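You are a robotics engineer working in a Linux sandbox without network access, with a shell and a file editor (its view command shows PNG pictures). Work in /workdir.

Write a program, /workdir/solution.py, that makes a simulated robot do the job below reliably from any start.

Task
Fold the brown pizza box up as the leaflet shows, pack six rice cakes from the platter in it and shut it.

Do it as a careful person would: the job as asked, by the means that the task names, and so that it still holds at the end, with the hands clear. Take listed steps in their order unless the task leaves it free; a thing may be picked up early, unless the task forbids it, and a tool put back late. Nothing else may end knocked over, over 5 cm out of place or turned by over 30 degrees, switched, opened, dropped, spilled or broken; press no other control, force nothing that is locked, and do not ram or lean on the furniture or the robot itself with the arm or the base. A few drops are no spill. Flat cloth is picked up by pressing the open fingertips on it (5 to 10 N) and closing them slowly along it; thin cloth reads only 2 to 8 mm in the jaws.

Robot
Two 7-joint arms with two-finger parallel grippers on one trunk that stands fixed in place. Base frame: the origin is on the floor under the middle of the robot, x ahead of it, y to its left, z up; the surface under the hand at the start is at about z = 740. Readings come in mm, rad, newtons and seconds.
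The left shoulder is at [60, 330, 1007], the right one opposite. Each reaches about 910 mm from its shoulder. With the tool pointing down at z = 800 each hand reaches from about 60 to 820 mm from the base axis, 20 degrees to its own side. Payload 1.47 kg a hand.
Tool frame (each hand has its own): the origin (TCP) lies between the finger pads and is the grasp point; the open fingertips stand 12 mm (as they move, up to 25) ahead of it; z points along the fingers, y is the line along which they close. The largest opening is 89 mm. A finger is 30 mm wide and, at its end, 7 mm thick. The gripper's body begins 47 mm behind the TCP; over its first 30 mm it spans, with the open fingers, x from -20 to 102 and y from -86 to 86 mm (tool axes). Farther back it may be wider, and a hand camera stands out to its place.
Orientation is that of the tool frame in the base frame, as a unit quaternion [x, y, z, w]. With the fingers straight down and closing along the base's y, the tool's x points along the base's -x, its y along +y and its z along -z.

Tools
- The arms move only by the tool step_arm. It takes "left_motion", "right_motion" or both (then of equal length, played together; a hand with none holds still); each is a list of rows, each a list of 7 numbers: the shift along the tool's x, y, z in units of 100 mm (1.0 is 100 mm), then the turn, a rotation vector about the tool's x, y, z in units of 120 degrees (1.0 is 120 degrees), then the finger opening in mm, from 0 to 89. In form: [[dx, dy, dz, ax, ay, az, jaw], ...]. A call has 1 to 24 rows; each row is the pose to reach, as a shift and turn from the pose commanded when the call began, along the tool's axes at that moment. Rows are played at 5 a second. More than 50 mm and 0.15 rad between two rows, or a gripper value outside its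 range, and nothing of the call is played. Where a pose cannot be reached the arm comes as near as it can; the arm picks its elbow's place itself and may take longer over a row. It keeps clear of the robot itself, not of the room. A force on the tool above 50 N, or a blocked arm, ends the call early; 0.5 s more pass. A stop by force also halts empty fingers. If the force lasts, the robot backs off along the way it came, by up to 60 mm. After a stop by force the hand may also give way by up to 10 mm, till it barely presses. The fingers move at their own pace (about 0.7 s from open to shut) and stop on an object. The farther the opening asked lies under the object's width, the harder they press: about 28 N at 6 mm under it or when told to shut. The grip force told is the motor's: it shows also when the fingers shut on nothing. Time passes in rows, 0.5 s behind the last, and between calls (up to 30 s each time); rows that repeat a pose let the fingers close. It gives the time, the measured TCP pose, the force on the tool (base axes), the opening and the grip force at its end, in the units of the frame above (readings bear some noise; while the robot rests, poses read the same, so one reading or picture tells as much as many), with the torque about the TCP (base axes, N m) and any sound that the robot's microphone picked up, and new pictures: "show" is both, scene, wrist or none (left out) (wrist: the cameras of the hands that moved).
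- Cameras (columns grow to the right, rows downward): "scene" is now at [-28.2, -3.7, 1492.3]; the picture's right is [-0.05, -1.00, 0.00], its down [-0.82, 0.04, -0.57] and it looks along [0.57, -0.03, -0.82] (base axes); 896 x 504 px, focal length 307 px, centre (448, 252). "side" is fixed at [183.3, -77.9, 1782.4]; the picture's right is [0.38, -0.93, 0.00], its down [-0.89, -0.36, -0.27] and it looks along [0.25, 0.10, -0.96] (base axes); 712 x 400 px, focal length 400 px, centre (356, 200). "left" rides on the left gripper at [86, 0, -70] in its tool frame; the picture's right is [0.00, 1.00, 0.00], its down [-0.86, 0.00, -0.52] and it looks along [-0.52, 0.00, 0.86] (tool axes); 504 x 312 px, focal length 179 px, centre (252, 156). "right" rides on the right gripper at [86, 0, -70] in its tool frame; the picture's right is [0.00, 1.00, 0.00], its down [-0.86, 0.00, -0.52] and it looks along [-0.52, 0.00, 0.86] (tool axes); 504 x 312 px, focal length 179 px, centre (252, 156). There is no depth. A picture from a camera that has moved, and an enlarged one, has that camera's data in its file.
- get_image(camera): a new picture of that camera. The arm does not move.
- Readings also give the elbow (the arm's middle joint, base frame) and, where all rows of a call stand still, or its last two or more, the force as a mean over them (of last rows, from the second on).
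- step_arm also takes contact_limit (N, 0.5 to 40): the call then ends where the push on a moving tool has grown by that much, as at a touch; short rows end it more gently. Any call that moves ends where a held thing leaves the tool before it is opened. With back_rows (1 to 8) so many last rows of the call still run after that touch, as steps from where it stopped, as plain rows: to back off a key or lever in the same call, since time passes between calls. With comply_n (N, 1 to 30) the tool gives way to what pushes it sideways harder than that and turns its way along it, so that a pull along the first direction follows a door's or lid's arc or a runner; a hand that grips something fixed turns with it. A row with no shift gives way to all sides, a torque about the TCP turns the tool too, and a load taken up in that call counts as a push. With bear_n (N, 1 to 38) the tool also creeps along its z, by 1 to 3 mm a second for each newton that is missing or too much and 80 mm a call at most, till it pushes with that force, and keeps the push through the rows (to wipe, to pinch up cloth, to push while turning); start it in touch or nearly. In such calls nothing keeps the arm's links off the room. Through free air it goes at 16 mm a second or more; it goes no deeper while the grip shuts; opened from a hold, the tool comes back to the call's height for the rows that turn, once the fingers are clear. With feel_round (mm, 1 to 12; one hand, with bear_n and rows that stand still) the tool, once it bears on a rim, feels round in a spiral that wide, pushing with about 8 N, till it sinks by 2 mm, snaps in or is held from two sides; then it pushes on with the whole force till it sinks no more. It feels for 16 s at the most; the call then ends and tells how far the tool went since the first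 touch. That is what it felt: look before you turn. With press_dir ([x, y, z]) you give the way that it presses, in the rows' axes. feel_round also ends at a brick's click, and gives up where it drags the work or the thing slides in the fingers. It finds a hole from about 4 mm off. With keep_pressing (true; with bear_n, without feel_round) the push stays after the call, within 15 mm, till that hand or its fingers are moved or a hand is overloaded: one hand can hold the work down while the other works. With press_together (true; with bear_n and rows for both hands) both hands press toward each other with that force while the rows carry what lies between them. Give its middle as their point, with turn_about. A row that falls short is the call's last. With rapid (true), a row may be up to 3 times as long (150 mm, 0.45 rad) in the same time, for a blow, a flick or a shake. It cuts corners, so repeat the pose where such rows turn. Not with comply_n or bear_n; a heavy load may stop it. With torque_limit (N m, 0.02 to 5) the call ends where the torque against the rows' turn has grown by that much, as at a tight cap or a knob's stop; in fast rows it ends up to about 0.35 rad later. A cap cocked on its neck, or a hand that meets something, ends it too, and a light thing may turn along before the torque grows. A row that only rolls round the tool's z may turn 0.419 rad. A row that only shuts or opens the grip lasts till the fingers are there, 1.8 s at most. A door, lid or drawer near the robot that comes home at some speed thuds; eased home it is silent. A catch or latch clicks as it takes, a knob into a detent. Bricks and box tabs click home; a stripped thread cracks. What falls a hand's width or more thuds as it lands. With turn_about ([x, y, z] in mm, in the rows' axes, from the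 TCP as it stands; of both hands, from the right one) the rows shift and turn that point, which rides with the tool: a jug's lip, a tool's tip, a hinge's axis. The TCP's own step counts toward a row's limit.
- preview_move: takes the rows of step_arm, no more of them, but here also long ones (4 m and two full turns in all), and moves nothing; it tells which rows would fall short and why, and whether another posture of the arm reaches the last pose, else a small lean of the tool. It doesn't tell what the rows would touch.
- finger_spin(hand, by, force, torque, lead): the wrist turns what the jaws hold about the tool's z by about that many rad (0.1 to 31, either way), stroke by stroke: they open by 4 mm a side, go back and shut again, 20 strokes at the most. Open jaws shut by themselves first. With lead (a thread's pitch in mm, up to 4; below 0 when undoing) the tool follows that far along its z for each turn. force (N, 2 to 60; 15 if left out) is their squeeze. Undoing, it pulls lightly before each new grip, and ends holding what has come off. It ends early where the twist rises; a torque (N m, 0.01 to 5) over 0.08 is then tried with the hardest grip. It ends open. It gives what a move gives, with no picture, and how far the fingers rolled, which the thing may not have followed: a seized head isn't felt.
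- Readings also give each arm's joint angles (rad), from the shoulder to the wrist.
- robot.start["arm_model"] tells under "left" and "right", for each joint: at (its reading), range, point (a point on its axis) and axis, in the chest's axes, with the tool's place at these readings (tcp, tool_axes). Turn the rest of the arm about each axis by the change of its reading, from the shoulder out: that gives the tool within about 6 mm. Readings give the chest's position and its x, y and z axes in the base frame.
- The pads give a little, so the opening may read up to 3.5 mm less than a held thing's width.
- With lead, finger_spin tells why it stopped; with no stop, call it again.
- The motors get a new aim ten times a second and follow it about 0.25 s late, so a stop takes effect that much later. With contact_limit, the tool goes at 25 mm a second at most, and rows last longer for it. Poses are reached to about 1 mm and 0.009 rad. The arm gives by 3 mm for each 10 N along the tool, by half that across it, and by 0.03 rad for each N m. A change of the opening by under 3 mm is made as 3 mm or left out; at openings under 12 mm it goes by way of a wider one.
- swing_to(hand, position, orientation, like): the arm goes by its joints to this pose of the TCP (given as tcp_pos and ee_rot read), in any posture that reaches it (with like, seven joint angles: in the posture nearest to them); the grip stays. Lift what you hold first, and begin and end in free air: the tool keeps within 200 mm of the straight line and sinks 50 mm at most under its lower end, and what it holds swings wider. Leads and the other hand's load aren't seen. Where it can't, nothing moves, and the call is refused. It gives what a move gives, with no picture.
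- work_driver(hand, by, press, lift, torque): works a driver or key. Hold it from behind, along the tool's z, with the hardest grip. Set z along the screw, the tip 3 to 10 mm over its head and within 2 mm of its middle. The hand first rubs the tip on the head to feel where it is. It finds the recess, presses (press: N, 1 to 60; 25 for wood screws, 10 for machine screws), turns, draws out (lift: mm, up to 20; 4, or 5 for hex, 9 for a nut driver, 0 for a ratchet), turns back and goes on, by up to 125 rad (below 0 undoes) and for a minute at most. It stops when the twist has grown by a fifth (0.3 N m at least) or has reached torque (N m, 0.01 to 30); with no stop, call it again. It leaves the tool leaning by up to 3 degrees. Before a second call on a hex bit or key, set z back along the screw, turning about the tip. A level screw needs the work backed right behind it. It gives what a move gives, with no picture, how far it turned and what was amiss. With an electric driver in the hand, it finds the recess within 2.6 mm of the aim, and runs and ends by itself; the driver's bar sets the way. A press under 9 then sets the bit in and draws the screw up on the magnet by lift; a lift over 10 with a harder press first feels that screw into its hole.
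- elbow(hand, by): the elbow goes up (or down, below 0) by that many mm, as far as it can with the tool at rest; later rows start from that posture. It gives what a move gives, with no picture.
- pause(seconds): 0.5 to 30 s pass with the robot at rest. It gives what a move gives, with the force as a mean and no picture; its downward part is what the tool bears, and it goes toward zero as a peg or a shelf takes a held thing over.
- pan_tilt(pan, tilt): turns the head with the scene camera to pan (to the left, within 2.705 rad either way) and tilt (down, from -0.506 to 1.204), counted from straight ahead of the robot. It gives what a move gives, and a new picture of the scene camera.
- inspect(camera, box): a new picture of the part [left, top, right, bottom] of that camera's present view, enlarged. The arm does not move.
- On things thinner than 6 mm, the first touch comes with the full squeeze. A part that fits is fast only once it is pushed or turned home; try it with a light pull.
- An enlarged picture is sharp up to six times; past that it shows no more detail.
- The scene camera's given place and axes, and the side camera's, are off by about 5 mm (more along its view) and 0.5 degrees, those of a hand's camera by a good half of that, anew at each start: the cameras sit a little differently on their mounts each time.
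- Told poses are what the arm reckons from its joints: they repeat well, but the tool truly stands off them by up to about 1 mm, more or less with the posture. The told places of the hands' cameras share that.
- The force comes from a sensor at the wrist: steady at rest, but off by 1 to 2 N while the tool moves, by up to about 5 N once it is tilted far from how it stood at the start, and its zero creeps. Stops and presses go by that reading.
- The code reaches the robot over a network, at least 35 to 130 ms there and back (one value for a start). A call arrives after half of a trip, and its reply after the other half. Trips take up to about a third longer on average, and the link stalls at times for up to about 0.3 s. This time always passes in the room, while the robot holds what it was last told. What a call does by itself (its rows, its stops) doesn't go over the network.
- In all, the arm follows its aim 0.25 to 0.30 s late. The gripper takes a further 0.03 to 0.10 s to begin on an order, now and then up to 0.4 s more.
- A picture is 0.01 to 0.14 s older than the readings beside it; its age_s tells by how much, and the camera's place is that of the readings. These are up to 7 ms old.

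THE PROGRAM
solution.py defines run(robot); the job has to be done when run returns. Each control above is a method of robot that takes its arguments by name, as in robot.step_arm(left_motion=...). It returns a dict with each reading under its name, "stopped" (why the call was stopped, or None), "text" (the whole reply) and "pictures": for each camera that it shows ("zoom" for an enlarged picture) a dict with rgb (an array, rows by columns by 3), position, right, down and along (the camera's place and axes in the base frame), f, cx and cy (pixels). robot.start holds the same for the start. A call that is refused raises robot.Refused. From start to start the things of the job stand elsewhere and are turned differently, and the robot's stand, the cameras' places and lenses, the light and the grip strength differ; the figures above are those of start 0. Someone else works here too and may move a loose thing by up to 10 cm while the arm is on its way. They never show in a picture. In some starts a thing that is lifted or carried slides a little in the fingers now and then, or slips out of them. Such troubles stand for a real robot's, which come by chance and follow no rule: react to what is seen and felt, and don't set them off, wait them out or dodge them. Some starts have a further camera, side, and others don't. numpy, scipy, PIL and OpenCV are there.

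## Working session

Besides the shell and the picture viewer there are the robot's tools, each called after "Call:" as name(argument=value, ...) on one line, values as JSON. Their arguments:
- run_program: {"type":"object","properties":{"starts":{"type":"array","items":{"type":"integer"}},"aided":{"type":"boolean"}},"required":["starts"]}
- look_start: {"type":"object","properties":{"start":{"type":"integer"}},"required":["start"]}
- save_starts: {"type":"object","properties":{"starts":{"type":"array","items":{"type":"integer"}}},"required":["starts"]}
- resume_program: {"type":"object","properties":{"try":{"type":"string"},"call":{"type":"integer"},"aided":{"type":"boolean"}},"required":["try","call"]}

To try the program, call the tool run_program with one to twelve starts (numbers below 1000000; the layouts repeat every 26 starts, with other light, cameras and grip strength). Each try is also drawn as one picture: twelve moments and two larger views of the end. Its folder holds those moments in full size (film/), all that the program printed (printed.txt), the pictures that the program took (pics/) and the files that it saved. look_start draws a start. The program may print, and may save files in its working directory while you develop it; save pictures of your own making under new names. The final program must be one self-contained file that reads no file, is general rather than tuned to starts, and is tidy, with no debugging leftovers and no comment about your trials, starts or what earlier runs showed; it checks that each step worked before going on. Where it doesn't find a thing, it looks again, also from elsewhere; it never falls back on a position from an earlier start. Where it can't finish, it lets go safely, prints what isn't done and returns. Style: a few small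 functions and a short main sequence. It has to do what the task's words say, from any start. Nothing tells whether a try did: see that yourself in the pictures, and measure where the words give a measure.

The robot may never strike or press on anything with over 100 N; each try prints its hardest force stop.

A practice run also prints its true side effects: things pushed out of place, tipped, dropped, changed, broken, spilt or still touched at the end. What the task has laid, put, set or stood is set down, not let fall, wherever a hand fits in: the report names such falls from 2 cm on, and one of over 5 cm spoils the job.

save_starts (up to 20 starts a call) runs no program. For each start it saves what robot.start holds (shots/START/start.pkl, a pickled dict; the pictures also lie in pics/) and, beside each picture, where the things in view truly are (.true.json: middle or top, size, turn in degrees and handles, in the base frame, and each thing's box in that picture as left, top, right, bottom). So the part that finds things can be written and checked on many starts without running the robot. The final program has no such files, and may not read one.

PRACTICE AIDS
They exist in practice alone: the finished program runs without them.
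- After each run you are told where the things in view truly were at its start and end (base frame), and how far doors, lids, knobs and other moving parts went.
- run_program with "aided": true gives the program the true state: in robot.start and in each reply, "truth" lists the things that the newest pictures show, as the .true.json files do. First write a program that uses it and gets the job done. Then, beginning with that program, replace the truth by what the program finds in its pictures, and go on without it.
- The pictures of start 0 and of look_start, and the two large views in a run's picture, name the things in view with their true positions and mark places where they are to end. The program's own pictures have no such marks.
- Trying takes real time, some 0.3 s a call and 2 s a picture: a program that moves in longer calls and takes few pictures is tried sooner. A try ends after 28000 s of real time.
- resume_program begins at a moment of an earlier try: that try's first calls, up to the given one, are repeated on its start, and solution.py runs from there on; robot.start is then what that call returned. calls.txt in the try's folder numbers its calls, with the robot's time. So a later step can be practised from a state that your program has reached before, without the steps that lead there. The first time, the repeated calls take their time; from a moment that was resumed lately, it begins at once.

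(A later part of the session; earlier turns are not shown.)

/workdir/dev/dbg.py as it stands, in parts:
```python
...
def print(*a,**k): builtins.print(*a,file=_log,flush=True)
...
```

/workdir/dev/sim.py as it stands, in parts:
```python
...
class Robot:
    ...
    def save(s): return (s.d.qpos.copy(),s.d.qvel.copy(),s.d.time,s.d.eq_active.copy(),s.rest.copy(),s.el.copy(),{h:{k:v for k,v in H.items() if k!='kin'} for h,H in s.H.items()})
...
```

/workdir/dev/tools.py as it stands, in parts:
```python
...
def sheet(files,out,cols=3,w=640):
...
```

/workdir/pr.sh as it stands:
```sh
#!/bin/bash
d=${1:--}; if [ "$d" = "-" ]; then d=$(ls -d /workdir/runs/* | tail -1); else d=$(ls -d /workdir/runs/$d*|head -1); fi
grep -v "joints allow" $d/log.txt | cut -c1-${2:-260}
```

View /workdir/runs/022_start17/film.png

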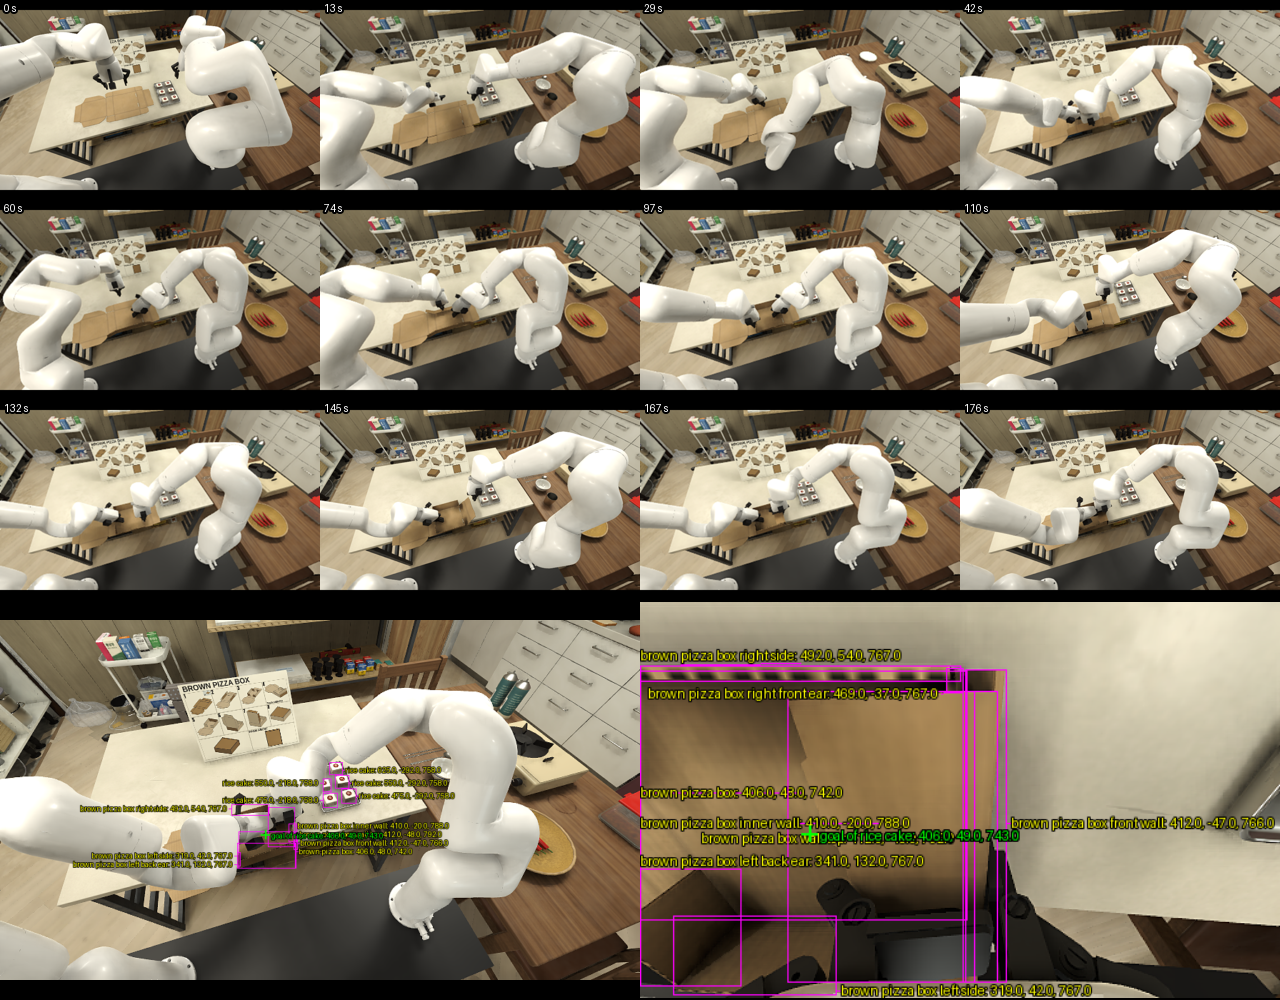

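```bash
cd /workdir && ls runs/022_start17 runs/022_start17/film | head -40; ls runs/022_start17/pics | grep png | tr '\n' ' '; cat sheet.py; cat dev/tools.py; tail -30 runs/022_start17/calls.txt | cut -c1-150
```

```text
runs/022_start17:
calls.txt
film
film.png
log.txt
looks.jsonl
pics
printed.txt
solution.py

runs/022_start17/film:
00_0s.png
01_13s.png
02_29s.png
03_42s.png
04_60s.png
05_74s.png
06_97s.png
07_110s.png
08_132s.png
09_145s.png
10_167s.png
11_176s.png
000_left.png 000_right.png 000_scene.png 000_side.png 004_scene.png 005_left.png 006_right.png 012_scene.png 013_left.png 014_right.png 025_scene.png 026_left.png 027_right.png 031_scene.png 032_left.png 033_right.png 038_left.png 039_right.png 042_scene.png 043_left.png 044_right.png 050_scene.png 051_left.png 052_right.png 058_left.png 059_right.png 062_scene.png 063_left.png 064_right.png 074_scene.png 075_left.png 076_right.png 083_scene.png 084_left.png 085_right.png 088_scene.png 089_left.png 090_right.png 100_scene.png 101_left.png 102_right.png 105_left.png 106_right.png 110_scene.png 111_left.png 112_right.png 117_left.png 118_right.png 121_scene.png 122_left.png 123_right.png 126_left.png 127_right.png 129_left.png 130_right.png 132_left.png 133_right.png 136_left.png 137_right.png 139_scene.png 140_left.png 141_right.png 143_scene.png 144_left.png 145_right.png import sys; sys.path.insert(0,'/workdir/dev')
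from tools import *
a=sys.argv[1:]
run=lastrun() if a[0]=='-' else glob.glob(f'/workdir/runs/{a[0]}*')[0]
fs=sorted(glob.glob(f'{run}/pics/*{a[1] if a[1]!="all" else ""}.png')); fs=[f for f in fs if not os.path.basename(f).startswith('000')]
n=len(fs)
if len(a)>2: fs=eval(f'fs[{a[2]}]')
sheet(fs,'/workdir/my/s.png',int(a[3]) if len(a)>3 else 3,int(a[4]) if len(a)>4 else 560); print(run,n,len(fs))
import numpy as np, json, cv2
from PIL import Image
def load(path):
    c=json.load(open(path.replace('.png','.json')))
    for k in ('position','right','down','along'): c[k]=np.array(c[k])
    c['rgb']=np.array(Image.open(path).convert('RGB'))
    return c
def proj(c,P):
    d=np.asarray(P,float)-c['position']; z=d@c['along']
    return np.stack([c['cx']+c['f']*(d@c['right'])/z,c['cy']+c['f']*(d@c['down'])/z],-1)
def back(c,uv,z):
    uv=np.asarray(uv,float)
    d=c['along']+((uv[...,0:1]-c['cx'])*c['right']+(uv[...,1:2]-c['cy'])*c['down'])/c['f']
    return c['position']+d*((z-c['position'][2])/d[...,2:3])
def top(c,x0,x1,y0,y1,z,s=2):
    xs=x1-(np.arange(int((x1-x0)*s))+.5)/s; ys=y1-(np.arange(int((y1-y0)*s))+.5)/s
    Xg,Yg=np.meshgrid(xs,ys,indexing='ij')
    uv=proj(c,np.stack([Xg,Yg,np.full_like(Xg,z)],-1)).astype(np.float32)-0.5
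    return cv2.remap(c['rgb'],uv[...,0],uv[...,1],cv2.INTER_CUBIC)
import glob,os,sys
def sheet(files,out,cols=3,w=640):
    ims=[Image.open(f).convert('RGB') for f in files]
    ims=[im.resize((w,int(im.height*w/im.width))) for im in ims]
    h=max(im.height for im in ims); rows=(len(ims)+cols-1)//cols
    W=np.zeros((rows*h,cols*w,3),np.uint8)
    for i,(im,f) in enumerate(zip(ims,files)):
        a=np.array(im); cv2.putText(a,os.path.basename(f)[:-4],(4,16),0,.55,(255,255,0),2)
        W[(i//cols)*h:(i//cols)*h+a.shape[0],(i%cols)*w:(i%cols+1)*w]=a
    Image.fromarray(W).save(out)
def lastrun(): return sorted(glob.glob('/workdir/runs/*'))[-1]
100 153.1 s step_arm
101 153.2 s get_image
102 153.2 s get_image
103 155.1 s step_arm
104 157.3 s step_arm
105 157.4 s get_image
106 157.5 s get_image
107 157.6 s get_image
108 159.1 s step_arm
109 161.8 s step_arm
110 161.8 s get_image
111 161.9 s get_image
112 163.4 s step_arm
113 163.6 s get_image
114 163.7 s get_image
115 165.0 s step_arm
116 165.0 s get_image
117 165.1 s get_image
118 166.8 s step_arm
119 166.8 s get_image
120 166.9 s get_image
121 172.7 s step_arm
122 172.8 s get_image
123 172.9 s get_image
124 173.0 s get_image
125 174.0 s step_arm
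126 174.1 s get_image
127 174.2 s get_image
128 174.3 s get_image
129 176.3 s step_arm
```

```bash
cd /workdir && python3 - <<'E'
import sys; sys.path.insert(0,'dev')
from tools import *
d='runs/022_start17/pics/'
sheet([d+f+'.png' for f in ['126_left','129_left','132_left','136_left','127_right','130_right','133_right','137_right']],'my/s.png',4,500)
E
```

```text
(no output)
```

View /workdir/my/s.png

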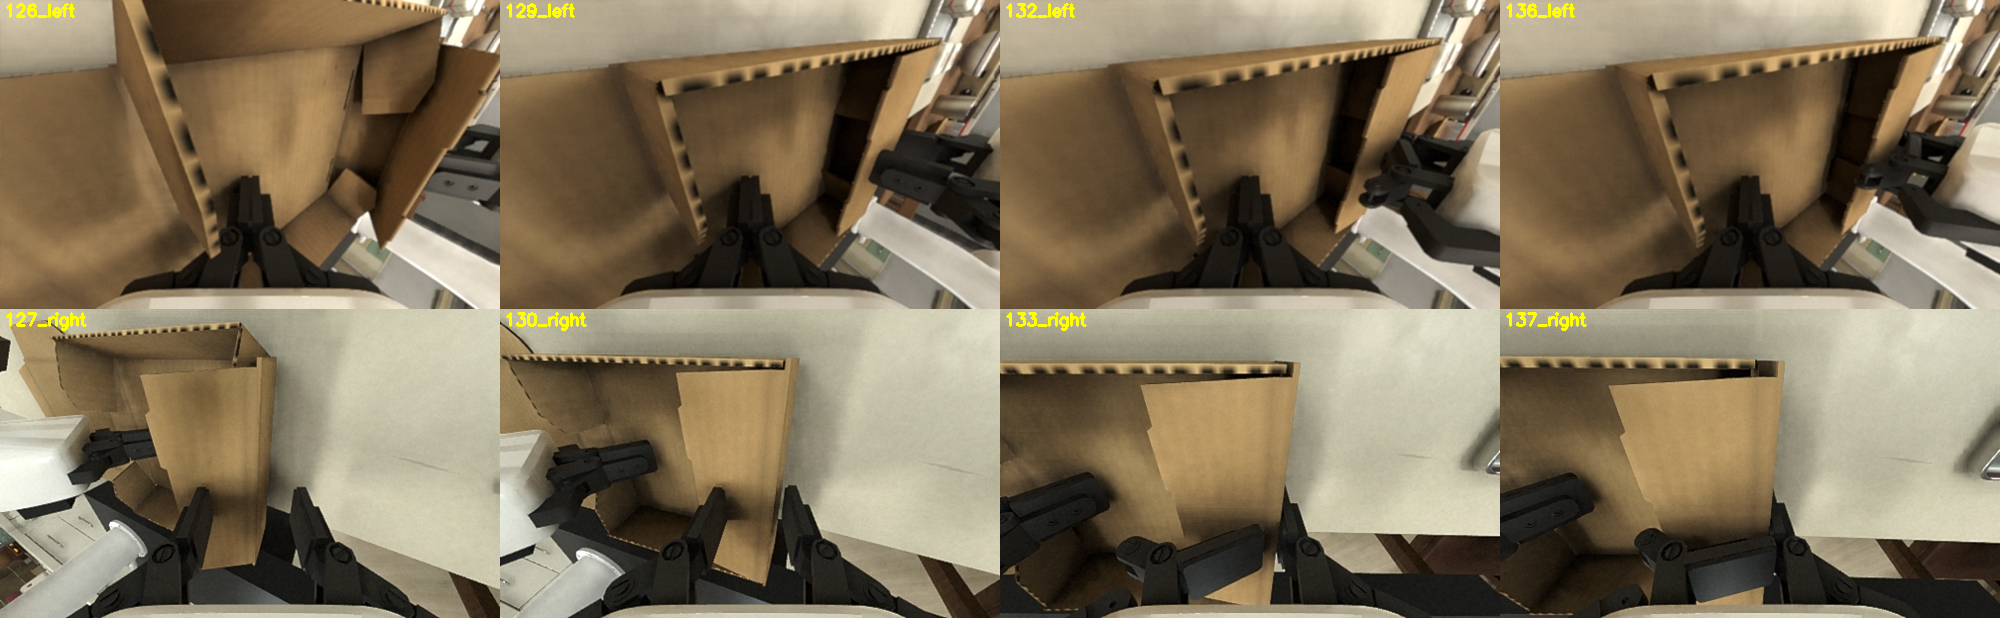

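```bash
cd /workdir && python3 - <<'E'
import json,numpy as np
np.set_printoptions(precision=1,suppress=True)
for s in (17,1,3,4,7):
    print('start',s)
    for l in open(f'runs/022_start{s}/looks.jsonl'):
        d=json.loads(l); r=d['readings']
        if 55<d['t']<103: print(' ',d['tag'][:16].ljust(16),d['t'],'R',np.array(r['right_tcp_pos']),np.array(r['right_wrist_force']),r['right_gripper_width'],'L',np.array(r['left_wrist_force']),{k:round(v) for k,v in d['seen'].items() if k in('x','y','yaw','fS')})
E
tail -5 runs/022_start0/calls.txt; cat runs/022_start0/printed.txt | tail -3 | cut -c1-300; sed -n 1,240p dev/sim.py
```

```text
start 17
  pressed          61.1 R [417.5  17.5 763.8] [-4.5 -3.2 25.8] 0.0 L [-0.1 -0.1  0. ] {'x': 413, 'y': 63, 'yaw': 2, 'fS': 12}
  held             74.4 R [417.5  17.6 763.8] [-4.1 -3.3 25.6] 0.0 L [ 4.6  3.1 10.5] {'x': 413, 'y': 63, 'yaw': 2, 'fS': 147}
  == 4 fold_far_wa 79.2 R [417.6  17.8 763.8] [-4.1 -3.  25.6] 0.0 L [-0.1  0.1  0.1] {'x': 413, 'y': 63, 'yaw': 2, 'fS': 86}
  == 5 back_ears   99.3 R [417.9  17.9 763.8] [-2.7 -2.9 24.3] 0.0 L [0.  0.2 0.1] {'x': 414, 'y': 63, 'yaw': 2, 'fS': 71}
start 1
  pressed          62.7 R [466.1  70.3 763.7] [-6.4 -5.8 26.2] 0.0 L [0.4 0.  0.1] {'x': 463, 'y': 116, 'yaw': 2, 'fS': 12}
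  held             76.2 R [466.1  70.8 763.7] [-6.  -5.2 25.8] 0.0 L [ 5.1  2.2 10.6] {'x': 463, 'y': 116, 'yaw': 3, 'fS': 147}
  == 4 fold_far_wa 81.2 R [466.2  70.9 763.7] [-7.1 -4.8 26.2] 0.0 L [ 0.4 -0.1  0.2] {'x': 463, 'y': 116, 'yaw': 3, 'fS': 86}
  == 5 back_ears   101.2 R [476.1  66.2 763.5] [ 5.7 -4.7 20.9] 0.0 L [ 0.2  0.2 -0.3] {'x': 497, 'y': 97, 'yaw': -20, 'fS': 75}
start 3
  pressed          61.9 R [463.6  70.  763.3] [-7.1 -5.7 25. ] 0.0 L [-0.1  0.  -0.2] {'x': 462, 'y': 116, 'yaw': 2, 'fS': 12}
  held             75.5 R [463.6  70.5 763.3] [-7.  -5.1 24.5] 0.0 L [ 4.3  2.7 11.1] {'x': 462, 'y': 117, 'yaw': 2, 'fS': 147}
  == 4 fold_far_wa 79.9 R [463.8  70.6 763.3] [-6.5 -4.8 24.2] 0.0 L [-0.1  0.2 -0.3] {'x': 462, 'y': 117, 'yaw': 2, 'fS': 86}
  == 5 back_ears   99.5 R [472.8  68.7 763.5] [ 5.9 -1.6 19.2] 0.0 L [ 0.1 -0.4 -0.1] {'x': 496, 'y': 78, 'yaw': -15, 'fS': 77}
start 4
  pressed          60.5 R [526.7  57.3 763.9] [-6.4 -4.9 23.3] 0.0 L [0.2 0.1 0. ] {'x': 515, 'y': 102, 'yaw': 12, 'fS': 13}
  held             73.7 R [526.8  57.5 763.9] [-6.5 -5.  24.4] 0.0 L [3.5 2.2 9.5] {'x': 515, 'y': 102, 'yaw': 12, 'fS': 146}
  == 4 fold_far_wa 78.6 R [526.9  57.6 763.9] [-6.5 -5.2 24.7] 0.0 L [0.5 0.4 0. ] {'x': 515, 'y': 102, 'yaw': 12, 'fS': 86}
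  == 5 back_ears   97.5 R [533.7  56.9 763.8] [ 5.2  0.1 17.5] 0.0 L [0.2 0.  0.1] {'x': 555, 'y': 66, 'yaw': -5, 'fS': 75}
start 7
  pressed          61.3 R [365.3  68.2 763.4] [-3.1 -5.1 29.1] 0.0 L [ 0.  -0.2  0.2] {'x': 363, 'y': 115, 'yaw': 2, 'fS': 12}
  held             74.8 R [365.   68.5 763.4] [-3.2 -4.6 28.9] 0.0 L [ 2.8  2.4 12. ] {'x': 362, 'y': 115, 'yaw': 2, 'fS': 149}
  == 4 fold_far_wa 79.4 R [365.1  68.6 763.4] [-4.  -5.9 30. ] 0.0 L [0.1 0.  0. ] {'x': 362, 'y': 115, 'yaw': 2, 'fS': 87}
40 59.9 s step_arm
41 60.0 s get_image
42 60.0 s get_image
43 60.1 s get_image
44 61.6 s step_arm
"""Local stand-in for the robot: my own rough model, for debugging motions."""
import numpy as np, mujoco, pickle, cv2
from scipy.spatial.transform import Rotation as Ro
from scipy.spatial import ConvexHull
def mir(p): return [(-a,b) for a,b in p]
def sym(p): return p+mir(p)[::-1]
WING=[(82,147.5),(90.5,149.7),(98.5,155.5),(107.5,165.7),(116,179),(124,192),(124,289),(82,305)]
FE=[(89.5,-88),(134,-88),(134,-127),(124,-147),(89.5,-147)]
BE=[(89.5,88),(134,88),(134,124),(124,144),(89.5,144)]
SW=[(86.5,-88),(136.5,-88),(136.5,88),(86.5,88)]
# name: parent, pivot, axis, outline, crease length, long name
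PAN={'box':(None,(0,0),None,sym([(86.5,-91.5),(86.5,91.5)]),0,''),
'nS':('box',(-86.5,0),(0,1,0),mir(SW),176,'left side'),'fS':('box',(86.5,0),(0,-1,0),SW,176,'right side'),
'nFE':('nS',(-112,-88),(-1,0,0),mir(FE),44.5,'left front ear'),'fFE':('fS',(112,-88),(-1,0,0),FE,44.5,'right front ear'),
'nBE':('nS',(-112,88),(1,0,0),mir(BE),44.5,'left back ear'),'fBE':('fS',(112,88),(1,0,0),BE,44.5,'right back ear'),
'FW':('box',(0,-91.5),(-1,0,0),sym([(87,-91.5),(87,-141.5)]),174,'front wall'),
'WT':('FW',(0,-141.5),(-1,0,0),sym([(83,-141.5),(83,-148.5)]),166,'wall top'),
'IW':('WT',(0,-148.5),(-1,0,0),sym([(83,-148.5),(81,-195.5)]),166,'inner wall'),
'BW':('box',(0,91.5),(1,0,0),sym([(86.5,91.5),(86.5,141.5)]),173,'back wall'),
'LID':('BW',(0,141.5),(1,0,0),sym([(82,141.5),(82,314)]),164,'lid'),
'nW':('LID',(-82,226),(0,1,0),mir(WING),158,'left lid wing'),'fW':('LID',(82,226),(0,-1,0),WING,158,'right lid wing'),
'FL':('LID',(0,314),(1,0,0),sym([(77,314),(65.5,354)]),154,'lid flap')}
def tip(w): return np.interp(w,[0,15,30,45,60,75,89],[24.2,24.9,24.8,23.4,20.7,17,12.1])
def f(a): return ' '.join(f'{x:.6g}' for x in np.ravel(a))
def boxv(x,y,z): return [(a,b,c) for a in x for b in y for c in z]
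class Refused(Exception): pass
class Kin:
    def __init__(s,m,z0=1007):
        s.q0=np.array(m['at']); s.lim=np.array(m['range']); s.pt=np.array(m['point'])+[0,0,z0]; s.ax=np.array(m['axis']); s.ax/=np.linalg.norm(s.ax,axis=1)[:,None]
        s.tcp=np.array(m['tcp'])+[0,0,z0]; s.R=Ro.from_matrix(np.array(m['tool_axes']).T).as_matrix()
    def fk(s,q):
        R=np.eye(3); t=np.zeros(3); P=[];A=[]
        for p,a,d in zip(s.pt,s.ax,q-s.q0):
            P.append(R@p+t); A.append(R@a); r=cv2.Rodrigues(a*d)[0]; t=t+R@(p-r@p); R=R@r
        return R@s.tcp+t,R@s.R,np.array(P),np.array(A)
    def ik(s,q,p,R,n=40,pref=None):
        q=q.copy()
        for i in range(n):
            p1,R1,P,A=s.fk(q); e=np.r_[(p-p1)/300,cv2.Rodrigues(R@R1.T)[0].ravel()]
            if np.abs(e).max()<3e-4 and (pref is None or i>0): break
            J=np.vstack([np.cross(A,p1-P).T/300,A.T]); Ji=J.T@np.linalg.inv(J@J.T+1e-3*np.eye(6)); d=Ji@e
            if pref is not None and i<n/2: d+=(np.eye(7)-Ji@J)@((pref-q)*[0,0,1,0,1,0,0])*0.2
            q=np.clip(q+d*min(1,.3/max(1e-9,np.abs(d).max())),s.lim[:,0]+.03,s.lim[:,1]-.03)
        return q,np.linalg.norm(e[:3])*300,np.degrees(np.linalg.norm(e[3:]))
def segdist(a,b,c,d):
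    t=np.linspace(0,1,12)[:,None]; return np.linalg.norm((a+(b-a)*t)[:,None]-(c+(d-c)*t)[None],axis=2).min()
class Robot:
    Refused=Refused
    def __init__(s,start=0,mu=.5,mut=.48,My=.24,wt=1.,back=.47,seed=0,cake_kg=.05,verbose=True,pictures=False,shift=(0,0,0)):
        import json
        st=pickle.load(open(f'/workdir/shots/{start}/start.pkl','rb')); B,PL=json.load(open('/workdir/dev/layouts.json'))[str(start)]
        s.edge=PL[0]-200; s.st=st; s.rng=np.random.default_rng(seed); s.verbose=verbose; s.pictures=pictures; s.back=back; s.PL=PL
        meshes={}; s.draw=[]
        def geom(name,v,col,extra='',collide=True):
            v=np.array(v,float)/1000; meshes[name]=v; s.draw.append((name,v,col))
            return f'<geom name="{name}" type="mesh" mesh="{name}" {extra}/>'
        def bgeom(name,x,y,z,col,extra=''):
            c=np.array([np.mean(x),np.mean(y),np.mean(z)])/1000; h=np.abs([np.diff(x),np.diff(y),np.diff(z)]).ravel()/2000
            s.draw.append((name,np.array(boxv(x,y,z))/1000,col)); return f'<geom name="{name}" type="box" pos="{f(c)}" size="{f(h)}" {extra}/>'
        def panel(n):
            par,piv,ax,out,L,_=PAN[n]; o=np.array(out)-piv
            ex=f'density="245" friction="{mu} .005 .0001"'; col=(170,135,90)
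            if len(o)==4 and len(set(o[:,0]))==2: g=bgeom(n,(o[:,0].min(),o[:,0].max()),(o[:,1].min(),o[:,1].max()),(-1.5,1.5),col,ex)
            else: g=geom(n,[(a,b,c) for a,b in o for c in(-1.5,1.5)],col,ex)
            kids=''.join(panel(k) for k in PAN if PAN[k][0]==n)
            if par is None: return f'<body name="box" pos="{(B[0]+shift[0])/1000} {(B[1]+shift[1])/1000} .7415" euler="0 0 {shift[2]}"><freejoint name="box"/>{g}{kids}</body>'
            pos=(np.array(piv)-PAN[par][1])/1000
            return f'<body name="{n}" pos="{f(pos)} 0"><joint name="{n}" axis="{f(ax)}" damping="{L*1.5e-5}" armature="{L*3e-7}" range="-90 178"/>{g}{kids}</body>'
        def hand(h):
            ex=f'contype="2" conaffinity="1" mass="0" friction="{mu} .005 .0001"'; k=(45,45,48); t=''
            for i,sg in enumerate((-1,1)):
                pl=[(x,sg*y,z) for x in(-15,15) for y,z in((0,-39),(0,-2),(2,0),(7,0),(7,-39))]
                t+=f'<body name="{h}f{i}" gravcomp="1"><inertial pos="0 0 0" mass=".1" diaginertia="1e-4 1e-4 1e-4"/><joint name="{h}f{i}" type="slide" axis="0 {sg} 0" range="0 .0445" damping="60" armature="1"/>'+bgeom(f'{h}p{i}',(-15,15),(0,sg*7),(-39,-2),k,ex)+bgeom(f'{h}t{i}',(-15,15),(sg*2,sg*7),(-6,0),k,ex)+bgeom(f'{h}c{i}',(-8.5,8.5),(sg*3,sg*13),(-45,-8),k,ex)+geom(f'{h}l{i}',[(x,sg*y,z) for x in(-15,15) for y,z in((2,-42),(17,-42),(41,-62),(41,-72),(6,-72))],k,ex)+'</body>'
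            t+=bgeom(f'{h}palm',(-22,22),(-48,48),(-100,-47),(200,200,205),ex)+bgeom(f'{h}body',(-38,38),(-48,48),(-250,-85),(225,225,228),ex)+bgeom(f'{h}cam',(72,102),(-22,22),(-95,-58),k,ex)+bgeom(f'{h}stalk',(20,90),(-10,10),(-115,-90),k,ex)+bgeom(f'{h}bb',(-55,-35),(-15,15),(-100,-72),k,ex)
            return f'<body name="{h}" gravcomp="1"><joint type="free" name="{h}"/><inertial pos="0 0 0" mass="2" diaginertia=".02 .02 .02"/>{t}</body>'
        w=bgeom('table',(s.edge,s.edge+700),(B[1]-640,B[1]+570),(720,740),(200,200,190),f'friction="{mut} .005 .0001" priority="1"')
        w+=f'<body name="platter" pos="{PL[0]/1000} {PL[1]/1000} .74"><freejoint/>'+bgeom('pl',(-117,117),(-75,75),(0,4),(120,120,125),'density="2500"')+''.join(bgeom(f'pl{i}',x,y,(4,12),(120,120,125),'mass="0"') for i,(x,y) in enumerate([((-117,117),(73,75)),((-117,117),(-75,-73)),((115,117),(-75,75)),((-117,-115),(-75,75))]))+'</body>'
        for i in range(6): w+=f'<body name="cake{i}" pos="{(PL[0]+75*(i//2-1))/1000} {(PL[1]+37*(i%2*2-1))/1000} .758" euler="0 0 {-90+s.rng.uniform(-4,4)}"><freejoint/>'+bgeom(f'cake{i}',(-22,22),(-20,20),(-14,14),(240,236,225),f'mass="{cake_kg}" friction=".6 .005 .0001"')+bgeom(f'st{i}',(-10,10),(-10,10),(14,14.2),(120,30,35),'contype="0" conaffinity="0" mass="0"')+'</body>'
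        w+=panel('box')+hand('left')+hand('right')
        xml=f'''<mujoco><option timestep=".001" cone="elliptic" impratio="5" integrator="implicitfast"><flag multiccd="enable"/></option><default><geom solref=".004 1" solimp=".97 .995 .0005" friction=".4 .005 .0001"/></default>
        <asset>{''.join(f'<mesh name="{n}" vertex="{f(v)}"/>' for n,v in meshes.items())}</asset><worldbody>{w}</worldbody>
        <contact><exclude body1="FW" body2="IW"/></contact>
        <equality>{''.join(f'<joint joint1="{h}f0" joint2="{h}f1" solref=".004 1"/>' for h in('left','right'))}<connect name="latch" site1="a" site2="b" active="false" solref=".005 1"/><connect name="latch2" site1="c" site2="d" active="false" solref=".005 1"/></equality></mujoco>'''
        xml=xml.replace('<joint name="IW"','<site name="a" pos="0 -.05 0"/><joint name="IW"').replace('<freejoint name="box"/>','<freejoint name="box"/><site name="b" pos="0 -.0845 0"/><site name="d" pos="0 -.081 .05"/>').replace('<joint name="LID"','<site name="c" pos="0 .1725 0"/><joint name="LID"')
        s.m=m=mujoco.MjModel.from_xml_string(xml); s.d=d=mujoco.MjData(m)
        s.J=[n for n in PAN if n!='box']; s.jid=[m.joint(n).id for n in s.J]; s.qa=m.jnt_qposadr[s.jid]; s.My=np.array([My*PAN[n][4]/176*(wt if n=='WT' else 1) for n in s.J]); s.rest=np.zeros(len(s.J)); s.el=np.full(len(s.J),np.radians(14))
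        s.H={}; s.rev=np.array([.2 if n in("BW","LID") else .13 for n in s.J])
        for h in('left','right'):
            j=m.joint(h); a=j.qposadr[0]; v=j.dofadr[0]; p=np.array(st[h+'_tcp_pos']); R=Ro.from_quat(st[h+'_ee_rot'])
            d.qpos[a:a+3]=p/1000; d.qpos[a+3:a+7]=np.roll(R.as_quat(),1); m.dof_damping[v:v+3]=200; m.dof_damping[v+3:v+6]=2.5
            fa=[m.joint(f'{h}f{i}').qposadr[0] for i in(0,1)]; d.qpos[fa]=.0444
            s.H[h]=dict(a=a,v=v,b=m.body(h).id,cmd=(p,R),aim=[p/1000,np.roll(R.as_quat(),1)],lag=[p/1000,np.roll(R.as_quat(),1)],jaw=88.7,ja=88.7,fa=fa,fv=[m.joint(f'{h}f{i}').dofadr[0] for i in(0,1)],fb=[m.body(f'{h}f{i}').id for i in(0,1)],kin=Kin(st['arm_model'][h]),q=np.array(st[h+'_joint angles']),g=0)
        s.faces=[]
        for n,v,col in s.draw:
            hl=ConvexHull(v); eq=np.unique(np.round(hl.equations,5)+0.,axis=0)
            for e in eq:
                pts=v[np.abs(v@e[:3]+e[3])<2e-5]
                if len(pts)<3: continue
                c=pts.mean(0); x=pts[0]-c; y=np.cross(e[:3],x); s.faces.append((m.geom(n).bodyid[0],pts[np.argsort(np.arctan2((pts-c)@y,(pts-c)@x))]*1000,e[:3],col))
        s.film=[]; s.said=set(); s.maxF=0; s.sound=''; s.hist=[]; s.near=1e9
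        s.run(.1); s.d.time=0; s.start=s.reply(show=['scene','left','right']); s.start['arm_model']=st['arm_model']
    def say(s,key,t):
        if s.verbose and (key,int(s.d.time/3)) not in s.said: s.said.add((key,int(s.d.time/3))); print(f'  [sim {s.d.time:.1f}]',t)
    def run(s,T):
        m,d=s.m,s.d; r=np.zeros(3)
        for _ in range(int(round(T/.005))):
            for h,H in s.H.items():
                a=H['a']; L=H['lag']; L[0]=L[0]+(H['aim'][0]-L[0])*.045; q=H['aim'][1]; q=q*np.sign(q@L[1]); q=L[1]+(q-L[1])*.045; L[1]=q/np.sqrt(q@q)
                mujoco.mju_subQuat(r,L[1],d.qpos[a+3:a+7]); v=H['v']
                d.qfrc_applied[v:v+3]=2500*(L[0]-d.qpos[a:a+3]); d.qfrc_applied[v+3:v+6]=33*r
                w=d.qpos[H['fa'][0]]*2000; H['ja']+=min(.65,max(-.65,H['jaw']-H['ja']))
                g=max(-24,min(24,(H['ja']-w-(3 if H['jaw']<1 else 0))*9)); H['g']=-g; d.qfrc_applied[H['fv']]=g; m.body_pos[H['fb'],2]=tip(w)/1000
            th=d.qpos[s.qa]; up=th-s.rest>s.el
            s.el=np.where(up,np.maximum(s.el,s.back*th+.035),s.el); s.el=np.where(th-s.rest>s.el*.97,np.maximum(np.maximum(.2,.38*th),s.el-(s.el-.38*th)*.005/4),s.el); s.rest=np.clip(s.rest,th-s.el,th+np.where(s.rest>.1,s.rev,s.el))
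            m.qpos_spring[s.qa]=s.rest; m.jnt_stiffness[s.jid]=s.My/s.el
            mujoco.mj_step(m,d,5)
            for e,a,b in((2,'a','b'),(3,'c','d')):
                if not d.eq_active[e] and np.linalg.norm(d.site(a).xpos-d.site(b).xpos)<.0035: d.eq_active[e]=1; s.sound='click'
    def pose(s,h): a=s.H[h]['a']; return s.d.qpos[a:a+3]*1000,Ro.from_quat(np.roll(s.d.qpos[a+3:a+7],-1))
    def force(s,h): v=s.H[h]['v']; return s.d.qfrc_constraint[v:v+3].copy()
    def angles(s): return {n:np.degrees(s.d.qpos[a]) for n,a in zip(s.J,s.qa)}
    def truth(s):
        out=[]
        def body(n,name):
            b=s.d.body(n); R=b.xmat.reshape(3,3); return dict(name=name,centre=np.round(b.xpos*1000,1).tolist(),yaw=round(np.degrees(np.arctan2(R[1,0],R[0,0])),1),tilt=round(np.degrees(np.arccos(min(1,R[2,2])))))
        out.append(body('box','brown pizza box')); p=body('platter','platter'); p['yaw']-=90; out.append(p); out+=[body(f'cake{i}','rice cake') for i in range(6)]
        return out+[dict(name='brown pizza box '+PAN[n][5],now=a) for n,a in s.angles().items()]
    def cam(s,n):
        if n in s.H:
            p,R=s.pose(n); return dict(position=p+R.apply([86,0,-70]),right=R.apply([0,1,0]),down=R.apply([-.856,0,-.517]),along=R.apply([-.517,0,.856]),f=179,cx=252,cy=156,size=(504,312))
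        c={k:v for k,v in s.st['pictures'][n].items() if k!='rgb'}; c['size']=s.st['pictures'][n]['rgb'].shape[1::-1]; return c
    def render(s,c,lines=True):
        W,H=c['size']; img=np.full((H,W,3),70,np.uint8); zb=np.zeros((H,W),np.float32); M=np.array([c['right'],c['down'],c['along']])
        for b,pts,n,col in s.faces:
            R=s.d.xmat[b].reshape(3,3); P=(pts@R.T+s.d.xpos[b]*1000-c['position'])@M.T; nw=R@n; nc=M@nw; k=nc@P[0]
            if k>=0 or P[:,2].max()<16: continue
            if P[:,2].min()<15:
                Q=[]
                for a,e in zip(P,np.roll(P,-1,0)):
                    if a[2]>=15: Q.append(a)
                    if (a[2]>=15)!=(e[2]>=15): Q.append(a+(e-a)*(15-a[2])/(e[2]-a[2]))
                P=np.array(Q)
            uv=P[:,:2]/P[:,2:]*c['f']+[c['cx'],c['cy']]-.5; lo=np.maximum(0,np.floor(uv.min(0))).astype(int); hi=np.minimum([W,H],np.ceil(uv.max(0))+1).astype(int)
            if (hi<=lo).any(): continue
            mk=np.zeros((hi-lo)[::-1],np.uint8); poly=np.round((uv-lo)*16).astype(np.int32); cv2.fillConvexPoly(mk,poly,1,8,4)
            if lines: cv2.polylines(mk,[poly],True,2,1,8,4)
            iz=(nc[0]*(np.arange(lo[0],hi[0])+.5-c['cx'])[None]/c['f']+nc[1]*(np.arange(lo[1],hi[1])+.5-c['cy'])[:,None]/c['f']+nc[2])/k
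            iz=np.clip(iz,1/P[:,2].max(),1/P[:,2].min()); sl=np.s_[lo[1]:hi[1],lo[0]:hi[0]]; ok=(mk>0)&(iz>zb[sl]); zb[sl][ok]=iz[ok]
            cc=np.array(col)*(.72+.28*(nw@[-.35,.25,.9])); img[sl][ok]=cc; img[sl][ok&(mk==2)]=cc*.55
        return img
    def view(s,az=200,el=30,dist=900,at=None,size=(440,330),f=800):
        at=s.d.body('box').xpos*1000+[0,0,60] if at is None else np.array(at); a,e=np.radians([az,el]); al=-np.array([np.cos(a)*np.cos(e),np.sin(a)*np.cos(e),np.sin(e)]); r=np.cross(al,[0,0,1]); r/=np.linalg.norm(r)
        return s.render(dict(position=at-al*dist,right=r,down=np.cross(al,r),along=al,f=f,cx=size[0]/2,cy=size[1]/2,size=size))
    def reply(s,stopped=None,show=()):
        r=dict(stopped=stopped,text=f'sound: {s.sound}' if s.sound else '',time_s=round(s.d.time,1),pictures={},truth=s.truth()); s.sound=''
        for h,H in s.H.items():
            p,R=s.pose(h); r.update({h+'_tcp_pos':p.round(1).tolist(),h+'_ee_rot':R.as_quat().tolist(),h+'_wrist_force':s.force(h).round(1).tolist(),h+'_gripper_width':round(s.d.qpos[H['fa'][0]]*2000,1),h+'_grip_force':round(max(0,H['g']),1),h+'_joint angles':H['q'].round(3).tolist()})
        for n in show:
            c=s.cam(n); c['rgb']=s.render(c,False) if s.pictures else np.zeros(c['size'][::-1]+(3,),np.uint8); r['pictures'][n]=c
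        return r
    def check(s):
        m,d=s.m,s.d; fr=np.zeros(6)
        for i,c in enumerate(d.contact):
            a,b=sorted([m.geom(c.geom1).name,m.geom(c.geom2).name],key=lambda n:not n.startswith(('left','right')))
            if a.startswith(('left','right')):
                part=a.replace('left','').replace('right','')
                if part not in('p0','p1','c0','c1','t0','t1') or b.startswith('pl') or (b=='table' and part[0]!='t'):
                    mujoco.mj_contactForce(m,d,i,fr)
                    if fr[0]>.3: s.say((a,b),f'{a} touches {b} {fr[0]:.1f} N')
        gs={h:[g for g in range(m.ngeom) if m.geom(g).name.startswith(h)] for h in s.H}
        if np.linalg.norm(s.pose('left')[0]-s.pose('right')[0])<260:
            dm=min((mujoco.mj_geomDistance(m,d,a,b,.03,None),a,b) for a in gs['left'] for b in gs['right']); s.near=min(s.near,dm[0]*1000)
            if dm[0]<.02: s.say('hh',f'hands {dm[0]*1000:.0f} mm apart: {m.geom(dm[1]).name} {m.geom(dm[2]).name}')
        L,R=[H['kin'].fk(H['q'])[2][[3,4,6]] for H in s.H.values()]
        dd=min(segdist(L[i],L[i+1],R[j],R[j+1]) for i in(0,1) for j in(0,1))
        if dd<125: s.say('aa',f'arm axes {dd:.0f} mm apart')
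    def aim(s,h,p,R): s.H[h]['aim']=[p/1000,np.roll(R.as_quat(),1)]
    def step_arm(s,left_motion=None,right_motion=None,show='none',contact_limit=None,rapid=False,**kw):
        M={h:np.array(v,float) for h,v in(('left',left_motion),('right',right_motion)) if v is not None}; n=len(next(iter(M.values()))); k=3 if rapid else 1
        if not 1<=n<=24 or any(len(v)!=n for v in M.values()): raise Refused('rows')
        P={}
        for h,v in M.items():
            p0,R0=s.H[h]['cmd']; P[h]=[(p0,R0)]+[(p0+R0.apply(r[:3]*100),R0*Ro.from_rotvec(r[3:6]*np.radians(120))) for r in v]
            if v[:,6].min()<0 or v[:,6].max()>89: raise Refused('jaw')
            for (a,A),(b,Bq) in zip(P[h],P[h][1:]):
                rv=(A.inv()*Bq).as_rotvec()
                if np.linalg.norm(a-b)>50.01*k or np.linalg.norm(rv)>.1501*k: raise Refused(f'row too long {np.linalg.norm(a-b):.0f} {np.linalg.norm(rv):.3f}')
        s.run(.06); F0={h:s.force(h) for h in M}; stop=None
        for i in range(n):
            T=.2
            for h in M:
                H=s.H[h]; H['q'],ep,er=H['kin'].ik(H['q'],P[h][i+1][0],P[h][i+1][1].as_matrix(),pref=np.zeros(7))
                if ep>1 or er>.5: s.say('ik'+h,f'{h} UNREACHABLE by {ep:.0f} mm {er:.0f} deg at {P[h][i+1][0].round()} q={H["q"].round(2)}')
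                d=np.linalg.norm(P[h][i+1][0]-P[h][i][0])
                if contact_limit: T=max(T,d/25)
                if d<1e-6 and (P[h][i+1][1]*P[h][i][1].inv()).magnitude()<1e-6 and M[h][i,6]!=H['jaw']: T=max(T,abs(M[h][i,6]-H['jaw'])/130+.15)
                H['jaw']=M[h][i,6]
            K=int(round(T/.04)); rv={h:(P[h][i][1].inv()*P[h][i+1][1]).as_rotvec() for h in M}
            for j in range(1,K+1):
                for h in M: s.aim(h,P[h][i][0]+(P[h][i+1][0]-P[h][i][0])*j/K,P[h][i][1]*Ro.from_rotvec(rv[h]*j/K))
                s.run(.04)
                for h in s.H:
                    F=s.force(h); s.maxF=max(s.maxF,np.linalg.norm(F))
                    if np.linalg.norm(F)>50: stop=f'force on {h}'
                    if contact_limit and h in M and np.linalg.norm(F-F0[h])>contact_limit: stop='contact'
                if stop: break
            s.check(); s.hist.append((s.d.time,s.d.qpos.copy(),s.m.body_pos.copy()))
            if stop: break
        for h in M:
            s.H[h]['cmd']=s.pose(h) if stop else P[h][-1]; s.H[h]['cmd']=(s.H[h]['cmd'][0].copy(),s.H[h]['cmd'][1]); s.aim(h,*s.H[h]['cmd'])
        s.run(.5); s.hist.append((s.d.time,s.d.qpos.copy(),s.m.body_pos.copy()))
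        return s.reply(stop,{'none':[],'scene':['scene'],'wrist':list(M),'both':['scene',*M]}[show])
    def swing_to(s,hand,position,orientation,like=None):
        H=s.H[hand]; p=np.array(position,float); R=Ro.from_quat(orientation); best=[]
        for q7 in(None,-2.5,0,2.5):
            q=np.array(like if like is not None else H['q'],float); q0=q.copy(); q[6]=q[6] if q7 is None else q7
            q,ep,er=H['kin'].ik(q,p,R.as_matrix(),200)
            if ep<1 and er<.5: best.append((np.linalg.norm(q-q0),q))
        if not best: raise Refused('unreachable')
        q1=min(best,key=lambda b:b[0])[1]; K=int(max(25,np.abs(q1-H['q']).max()*25))
        for j in range(1,K+1):
            a,A,_,_=H['kin'].fk(H['q']+(q1-H['q'])*j/K); s.aim(hand,a,Ro.from_matrix(A)); s.run(.04)
        H['q']=q1; H['cmd']=(p,R); s.aim(hand,p,R); s.run(.5); return s.reply()
    def pause(s,seconds): s.run(seconds); return s.reply()
    def get_image(s,camera): s.run(.08); return s.reply(show=[camera])
    def inspect(s,camera,box):
        c=s.cam(camera); k=c['size'][0]/(box[2]-box[0]); c.update(f=c['f']*k,cx=(c['cx']-box[0])*k,cy=(c['cy']-box[1])*k,size=(c['size'][0],int((box[3]-box[1])*k)))
        c['rgb']=s.render(c,False) if s.pictures else np.zeros(c['size'][::-1]+(3,),np.uint8); r=s.reply(); r['pictures']['zoom']=c; return r
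    def save(s): return (s.d.qpos.copy(),s.d.qvel.copy(),s.d.time,s.d.eq_active.copy(),s.rest.copy(),s.el.copy(),{h:{k:v for k,v in H.items() if k!='kin'} for h,H in s.H.items()})
    def load(s,S):
        s.d.qpos[:],s.d.qvel[:],s.d.time,s.d.eq_active[:len(S[3])],s.rest,s.el=S[:6]
        for h in s.H: s.H[h].update(S[6][h])
        s.run(.05); s.start=s.reply()
    def sheet(s,t0=0,t1=1e9,n=12,cols=4,out='/workdir/my/s.png',**kw):
        from PIL import Image
        hs=[h for h in s.hist if t0<=h[0]<=t1]; keep=s.d.qpos.copy(); ims=[]
        for i in np.linspace(0,len(hs)-1,n).round().astype(int):
            t,q,bp=hs[i]; s.d.qpos[:]=q; s.m.body_pos[:]=bp; mujoco.mj_kinematics(s.m,s.d); im=s.view(**kw); cv2.putText(im,f'{t:.1f}',(4,16),0,.55,(255,255,0),2); ims.append(im)
        s.d.qpos[:]=keep; mujoco.mj_kinematics(s.m,s.d)
        Image.fromarray(np.vstack([np.hstack(ims[i:i+cols]) for i in range(0,n,cols)])).save(out)
```

```bash
cd /workdir && ls runs/022_start1/film runs/022_start7/film | tr '\n' ' '; sed -n '50,62p' runs/022_start1/calls.txt | tr '\n' ';'; echo; sed -n '50,62p' runs/022_start17/calls.txt | tr '\n' ';'; ./pr.sh 022_start4 | sed -n 1,14p; python3 - <<'E'
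import sys; sys.path.insert(0,'dev')
from tools import *
d='runs/022_start1/pics/'
fs=[d+f+'.png' for f in ['063_left','064_right','075_left','076_right']]+['runs/022_start17/pics/075_left.png','runs/022_start17/pics/076_right.png']
sheet(fs,'my/s.png',2,700)
E
```

```text
runs/022_start1/film: 00_0s.png 01_14s.png 02_30s.png 03_43s.png 04_60s.png 05_76s.png 06_101s.png 07_119s.png 08_136s.png 09_151s.png 10_173s.png 11_184s.png  runs/022_start7/film: 00_0s.png 01_7s.png 02_14s.png 03_24s.png 04_33s.png 05_42s.png 06_50s.png 07_60s.png 08_67s.png 09_79s.png 10_87s.png 11_94s.png 50 76.5 s get_image;51 78.7 s step_arm;52 81.2 s step_arm;53 81.3 s get_image;54 81.4 s get_image;55 81.5 s get_image;56 83.6 s step_arm;57 89.0 s step_arm;58 90.1 s step_arm;59 92.7 s step_arm;60 98.1 s step_arm;61 99.3 s step_arm;62 101.2 s step_arm;
50 74.6 s get_image;51 76.8 s step_arm;52 79.2 s step_arm;53 79.3 s get_image;54 79.4 s get_image;55 79.5 s get_image;56 82.1 s step_arm;57 87.7 s step_arm;58 88.7 s step_arm;59 91.2 s step_arm;60 96.6 s step_arm;61 97.6 s step_arm;62 99.3 s step_arm;   == 0 survey t=7.0: x=600 y=116 yaw=0.0
   == 1 pull t=14.8: x=502 y=100 yaw=10.0
press left [-7.3 -0.1 19.8]
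   == 2 start_far_wall t=30.4: x=514 y=101 yaw=12.0 fS=13
press left [-7.4  0.7 26.6]
   pressed t=35.5: x=515 y=101 yaw=12.0 fS=13
   held t=48.4: x=518 y=101 yaw=12.0 nS=146 nFE=-27 nBE=-27 fS=13
max r t=48.4 e=[-1.6 -0.   4.2] F=[-6.9 -3.4  7.3] w=0.0 g=22.6 
   == 3 fold_near_wall t=52.6: x=518 y=101 yaw=12.0 nS=86 nBE=-12 fS=13
press right [-6.3 -4.6 23.2]
   pressed t=60.5: x=515 y=102 yaw=12.0 fS=13 nS=86 nFE=-11
   held t=73.7: x=515 y=102 yaw=12.0 fS=146 fBE=-26 fFE=-26 nS=86 nFE=-11
max l t=73.7 e=[3.4 0.8 7.4] F=[3.5 2.2 9.5] w=0.0 g=22.3 
   == 4 fold_far_wall t=78.6: x=515 y=102 yaw=12.0 fS=86 nS=86 fFE=-11 nFE=-11 fBE=-11
```

View /workdir/my/s.png

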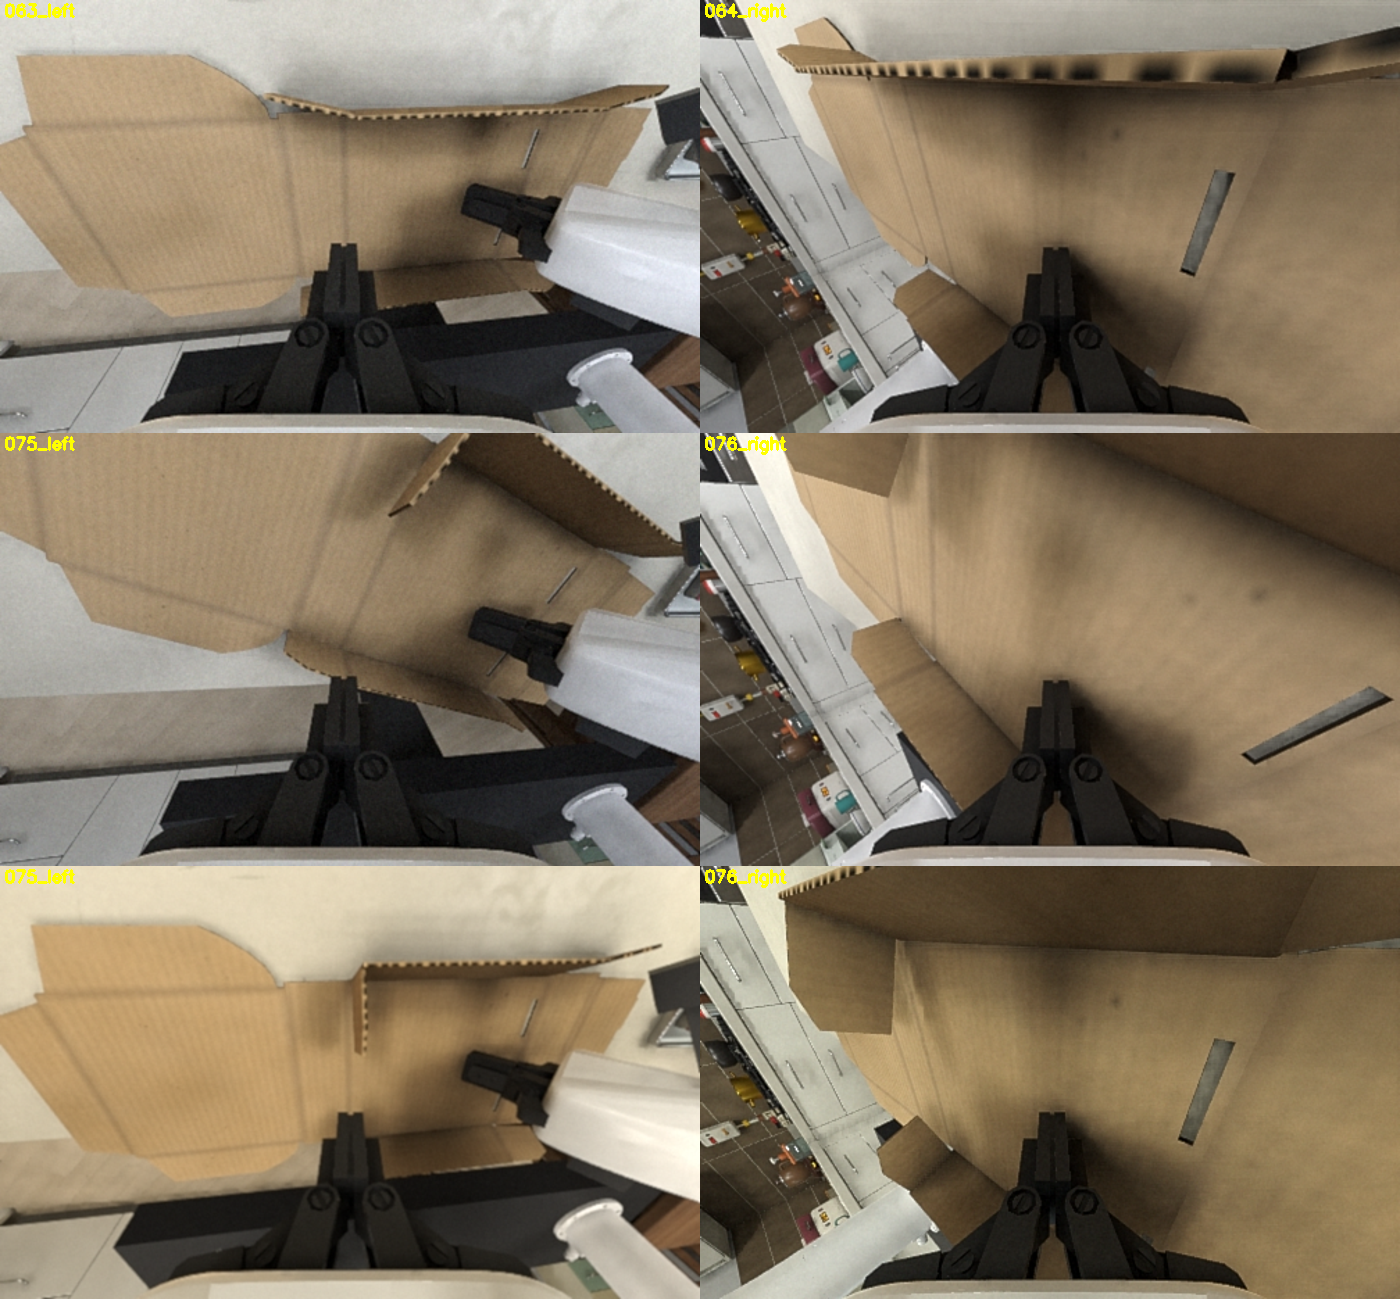

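```bash
cd /workdir && tail -6 runs/022_start7/calls.txt | tr '\n' ';'; python3 - <<'E'
from PIL import Image
ims=[Image.open(f'runs/022_start7/film/{f}.png').convert('RGB') for f in ('09_79s','10_87s','11_94s')]+[Image.open('runs/022_start0/film/11_62s.png').convert('RGB')]
print(ims[0].size)
W=Image.new('RGB',(1400,1000))
for i,im in enumerate(ims):
    w,h=im.size; W.paste(im.crop((int(w*.2),int(h*.33),int(w*.56),int(h*.79))).resize((700,500),Image.LANCZOS),(i%2*700,i//2*500))
W.save('my/s.png')
E
```

```text
54 79.7 s get_image;55 81.8 s step_arm;56 87.3 s step_arm;57 88.4 s step_arm;58 90.8 s step_arm;59 94.1 s step_arm;(640, 400)
```

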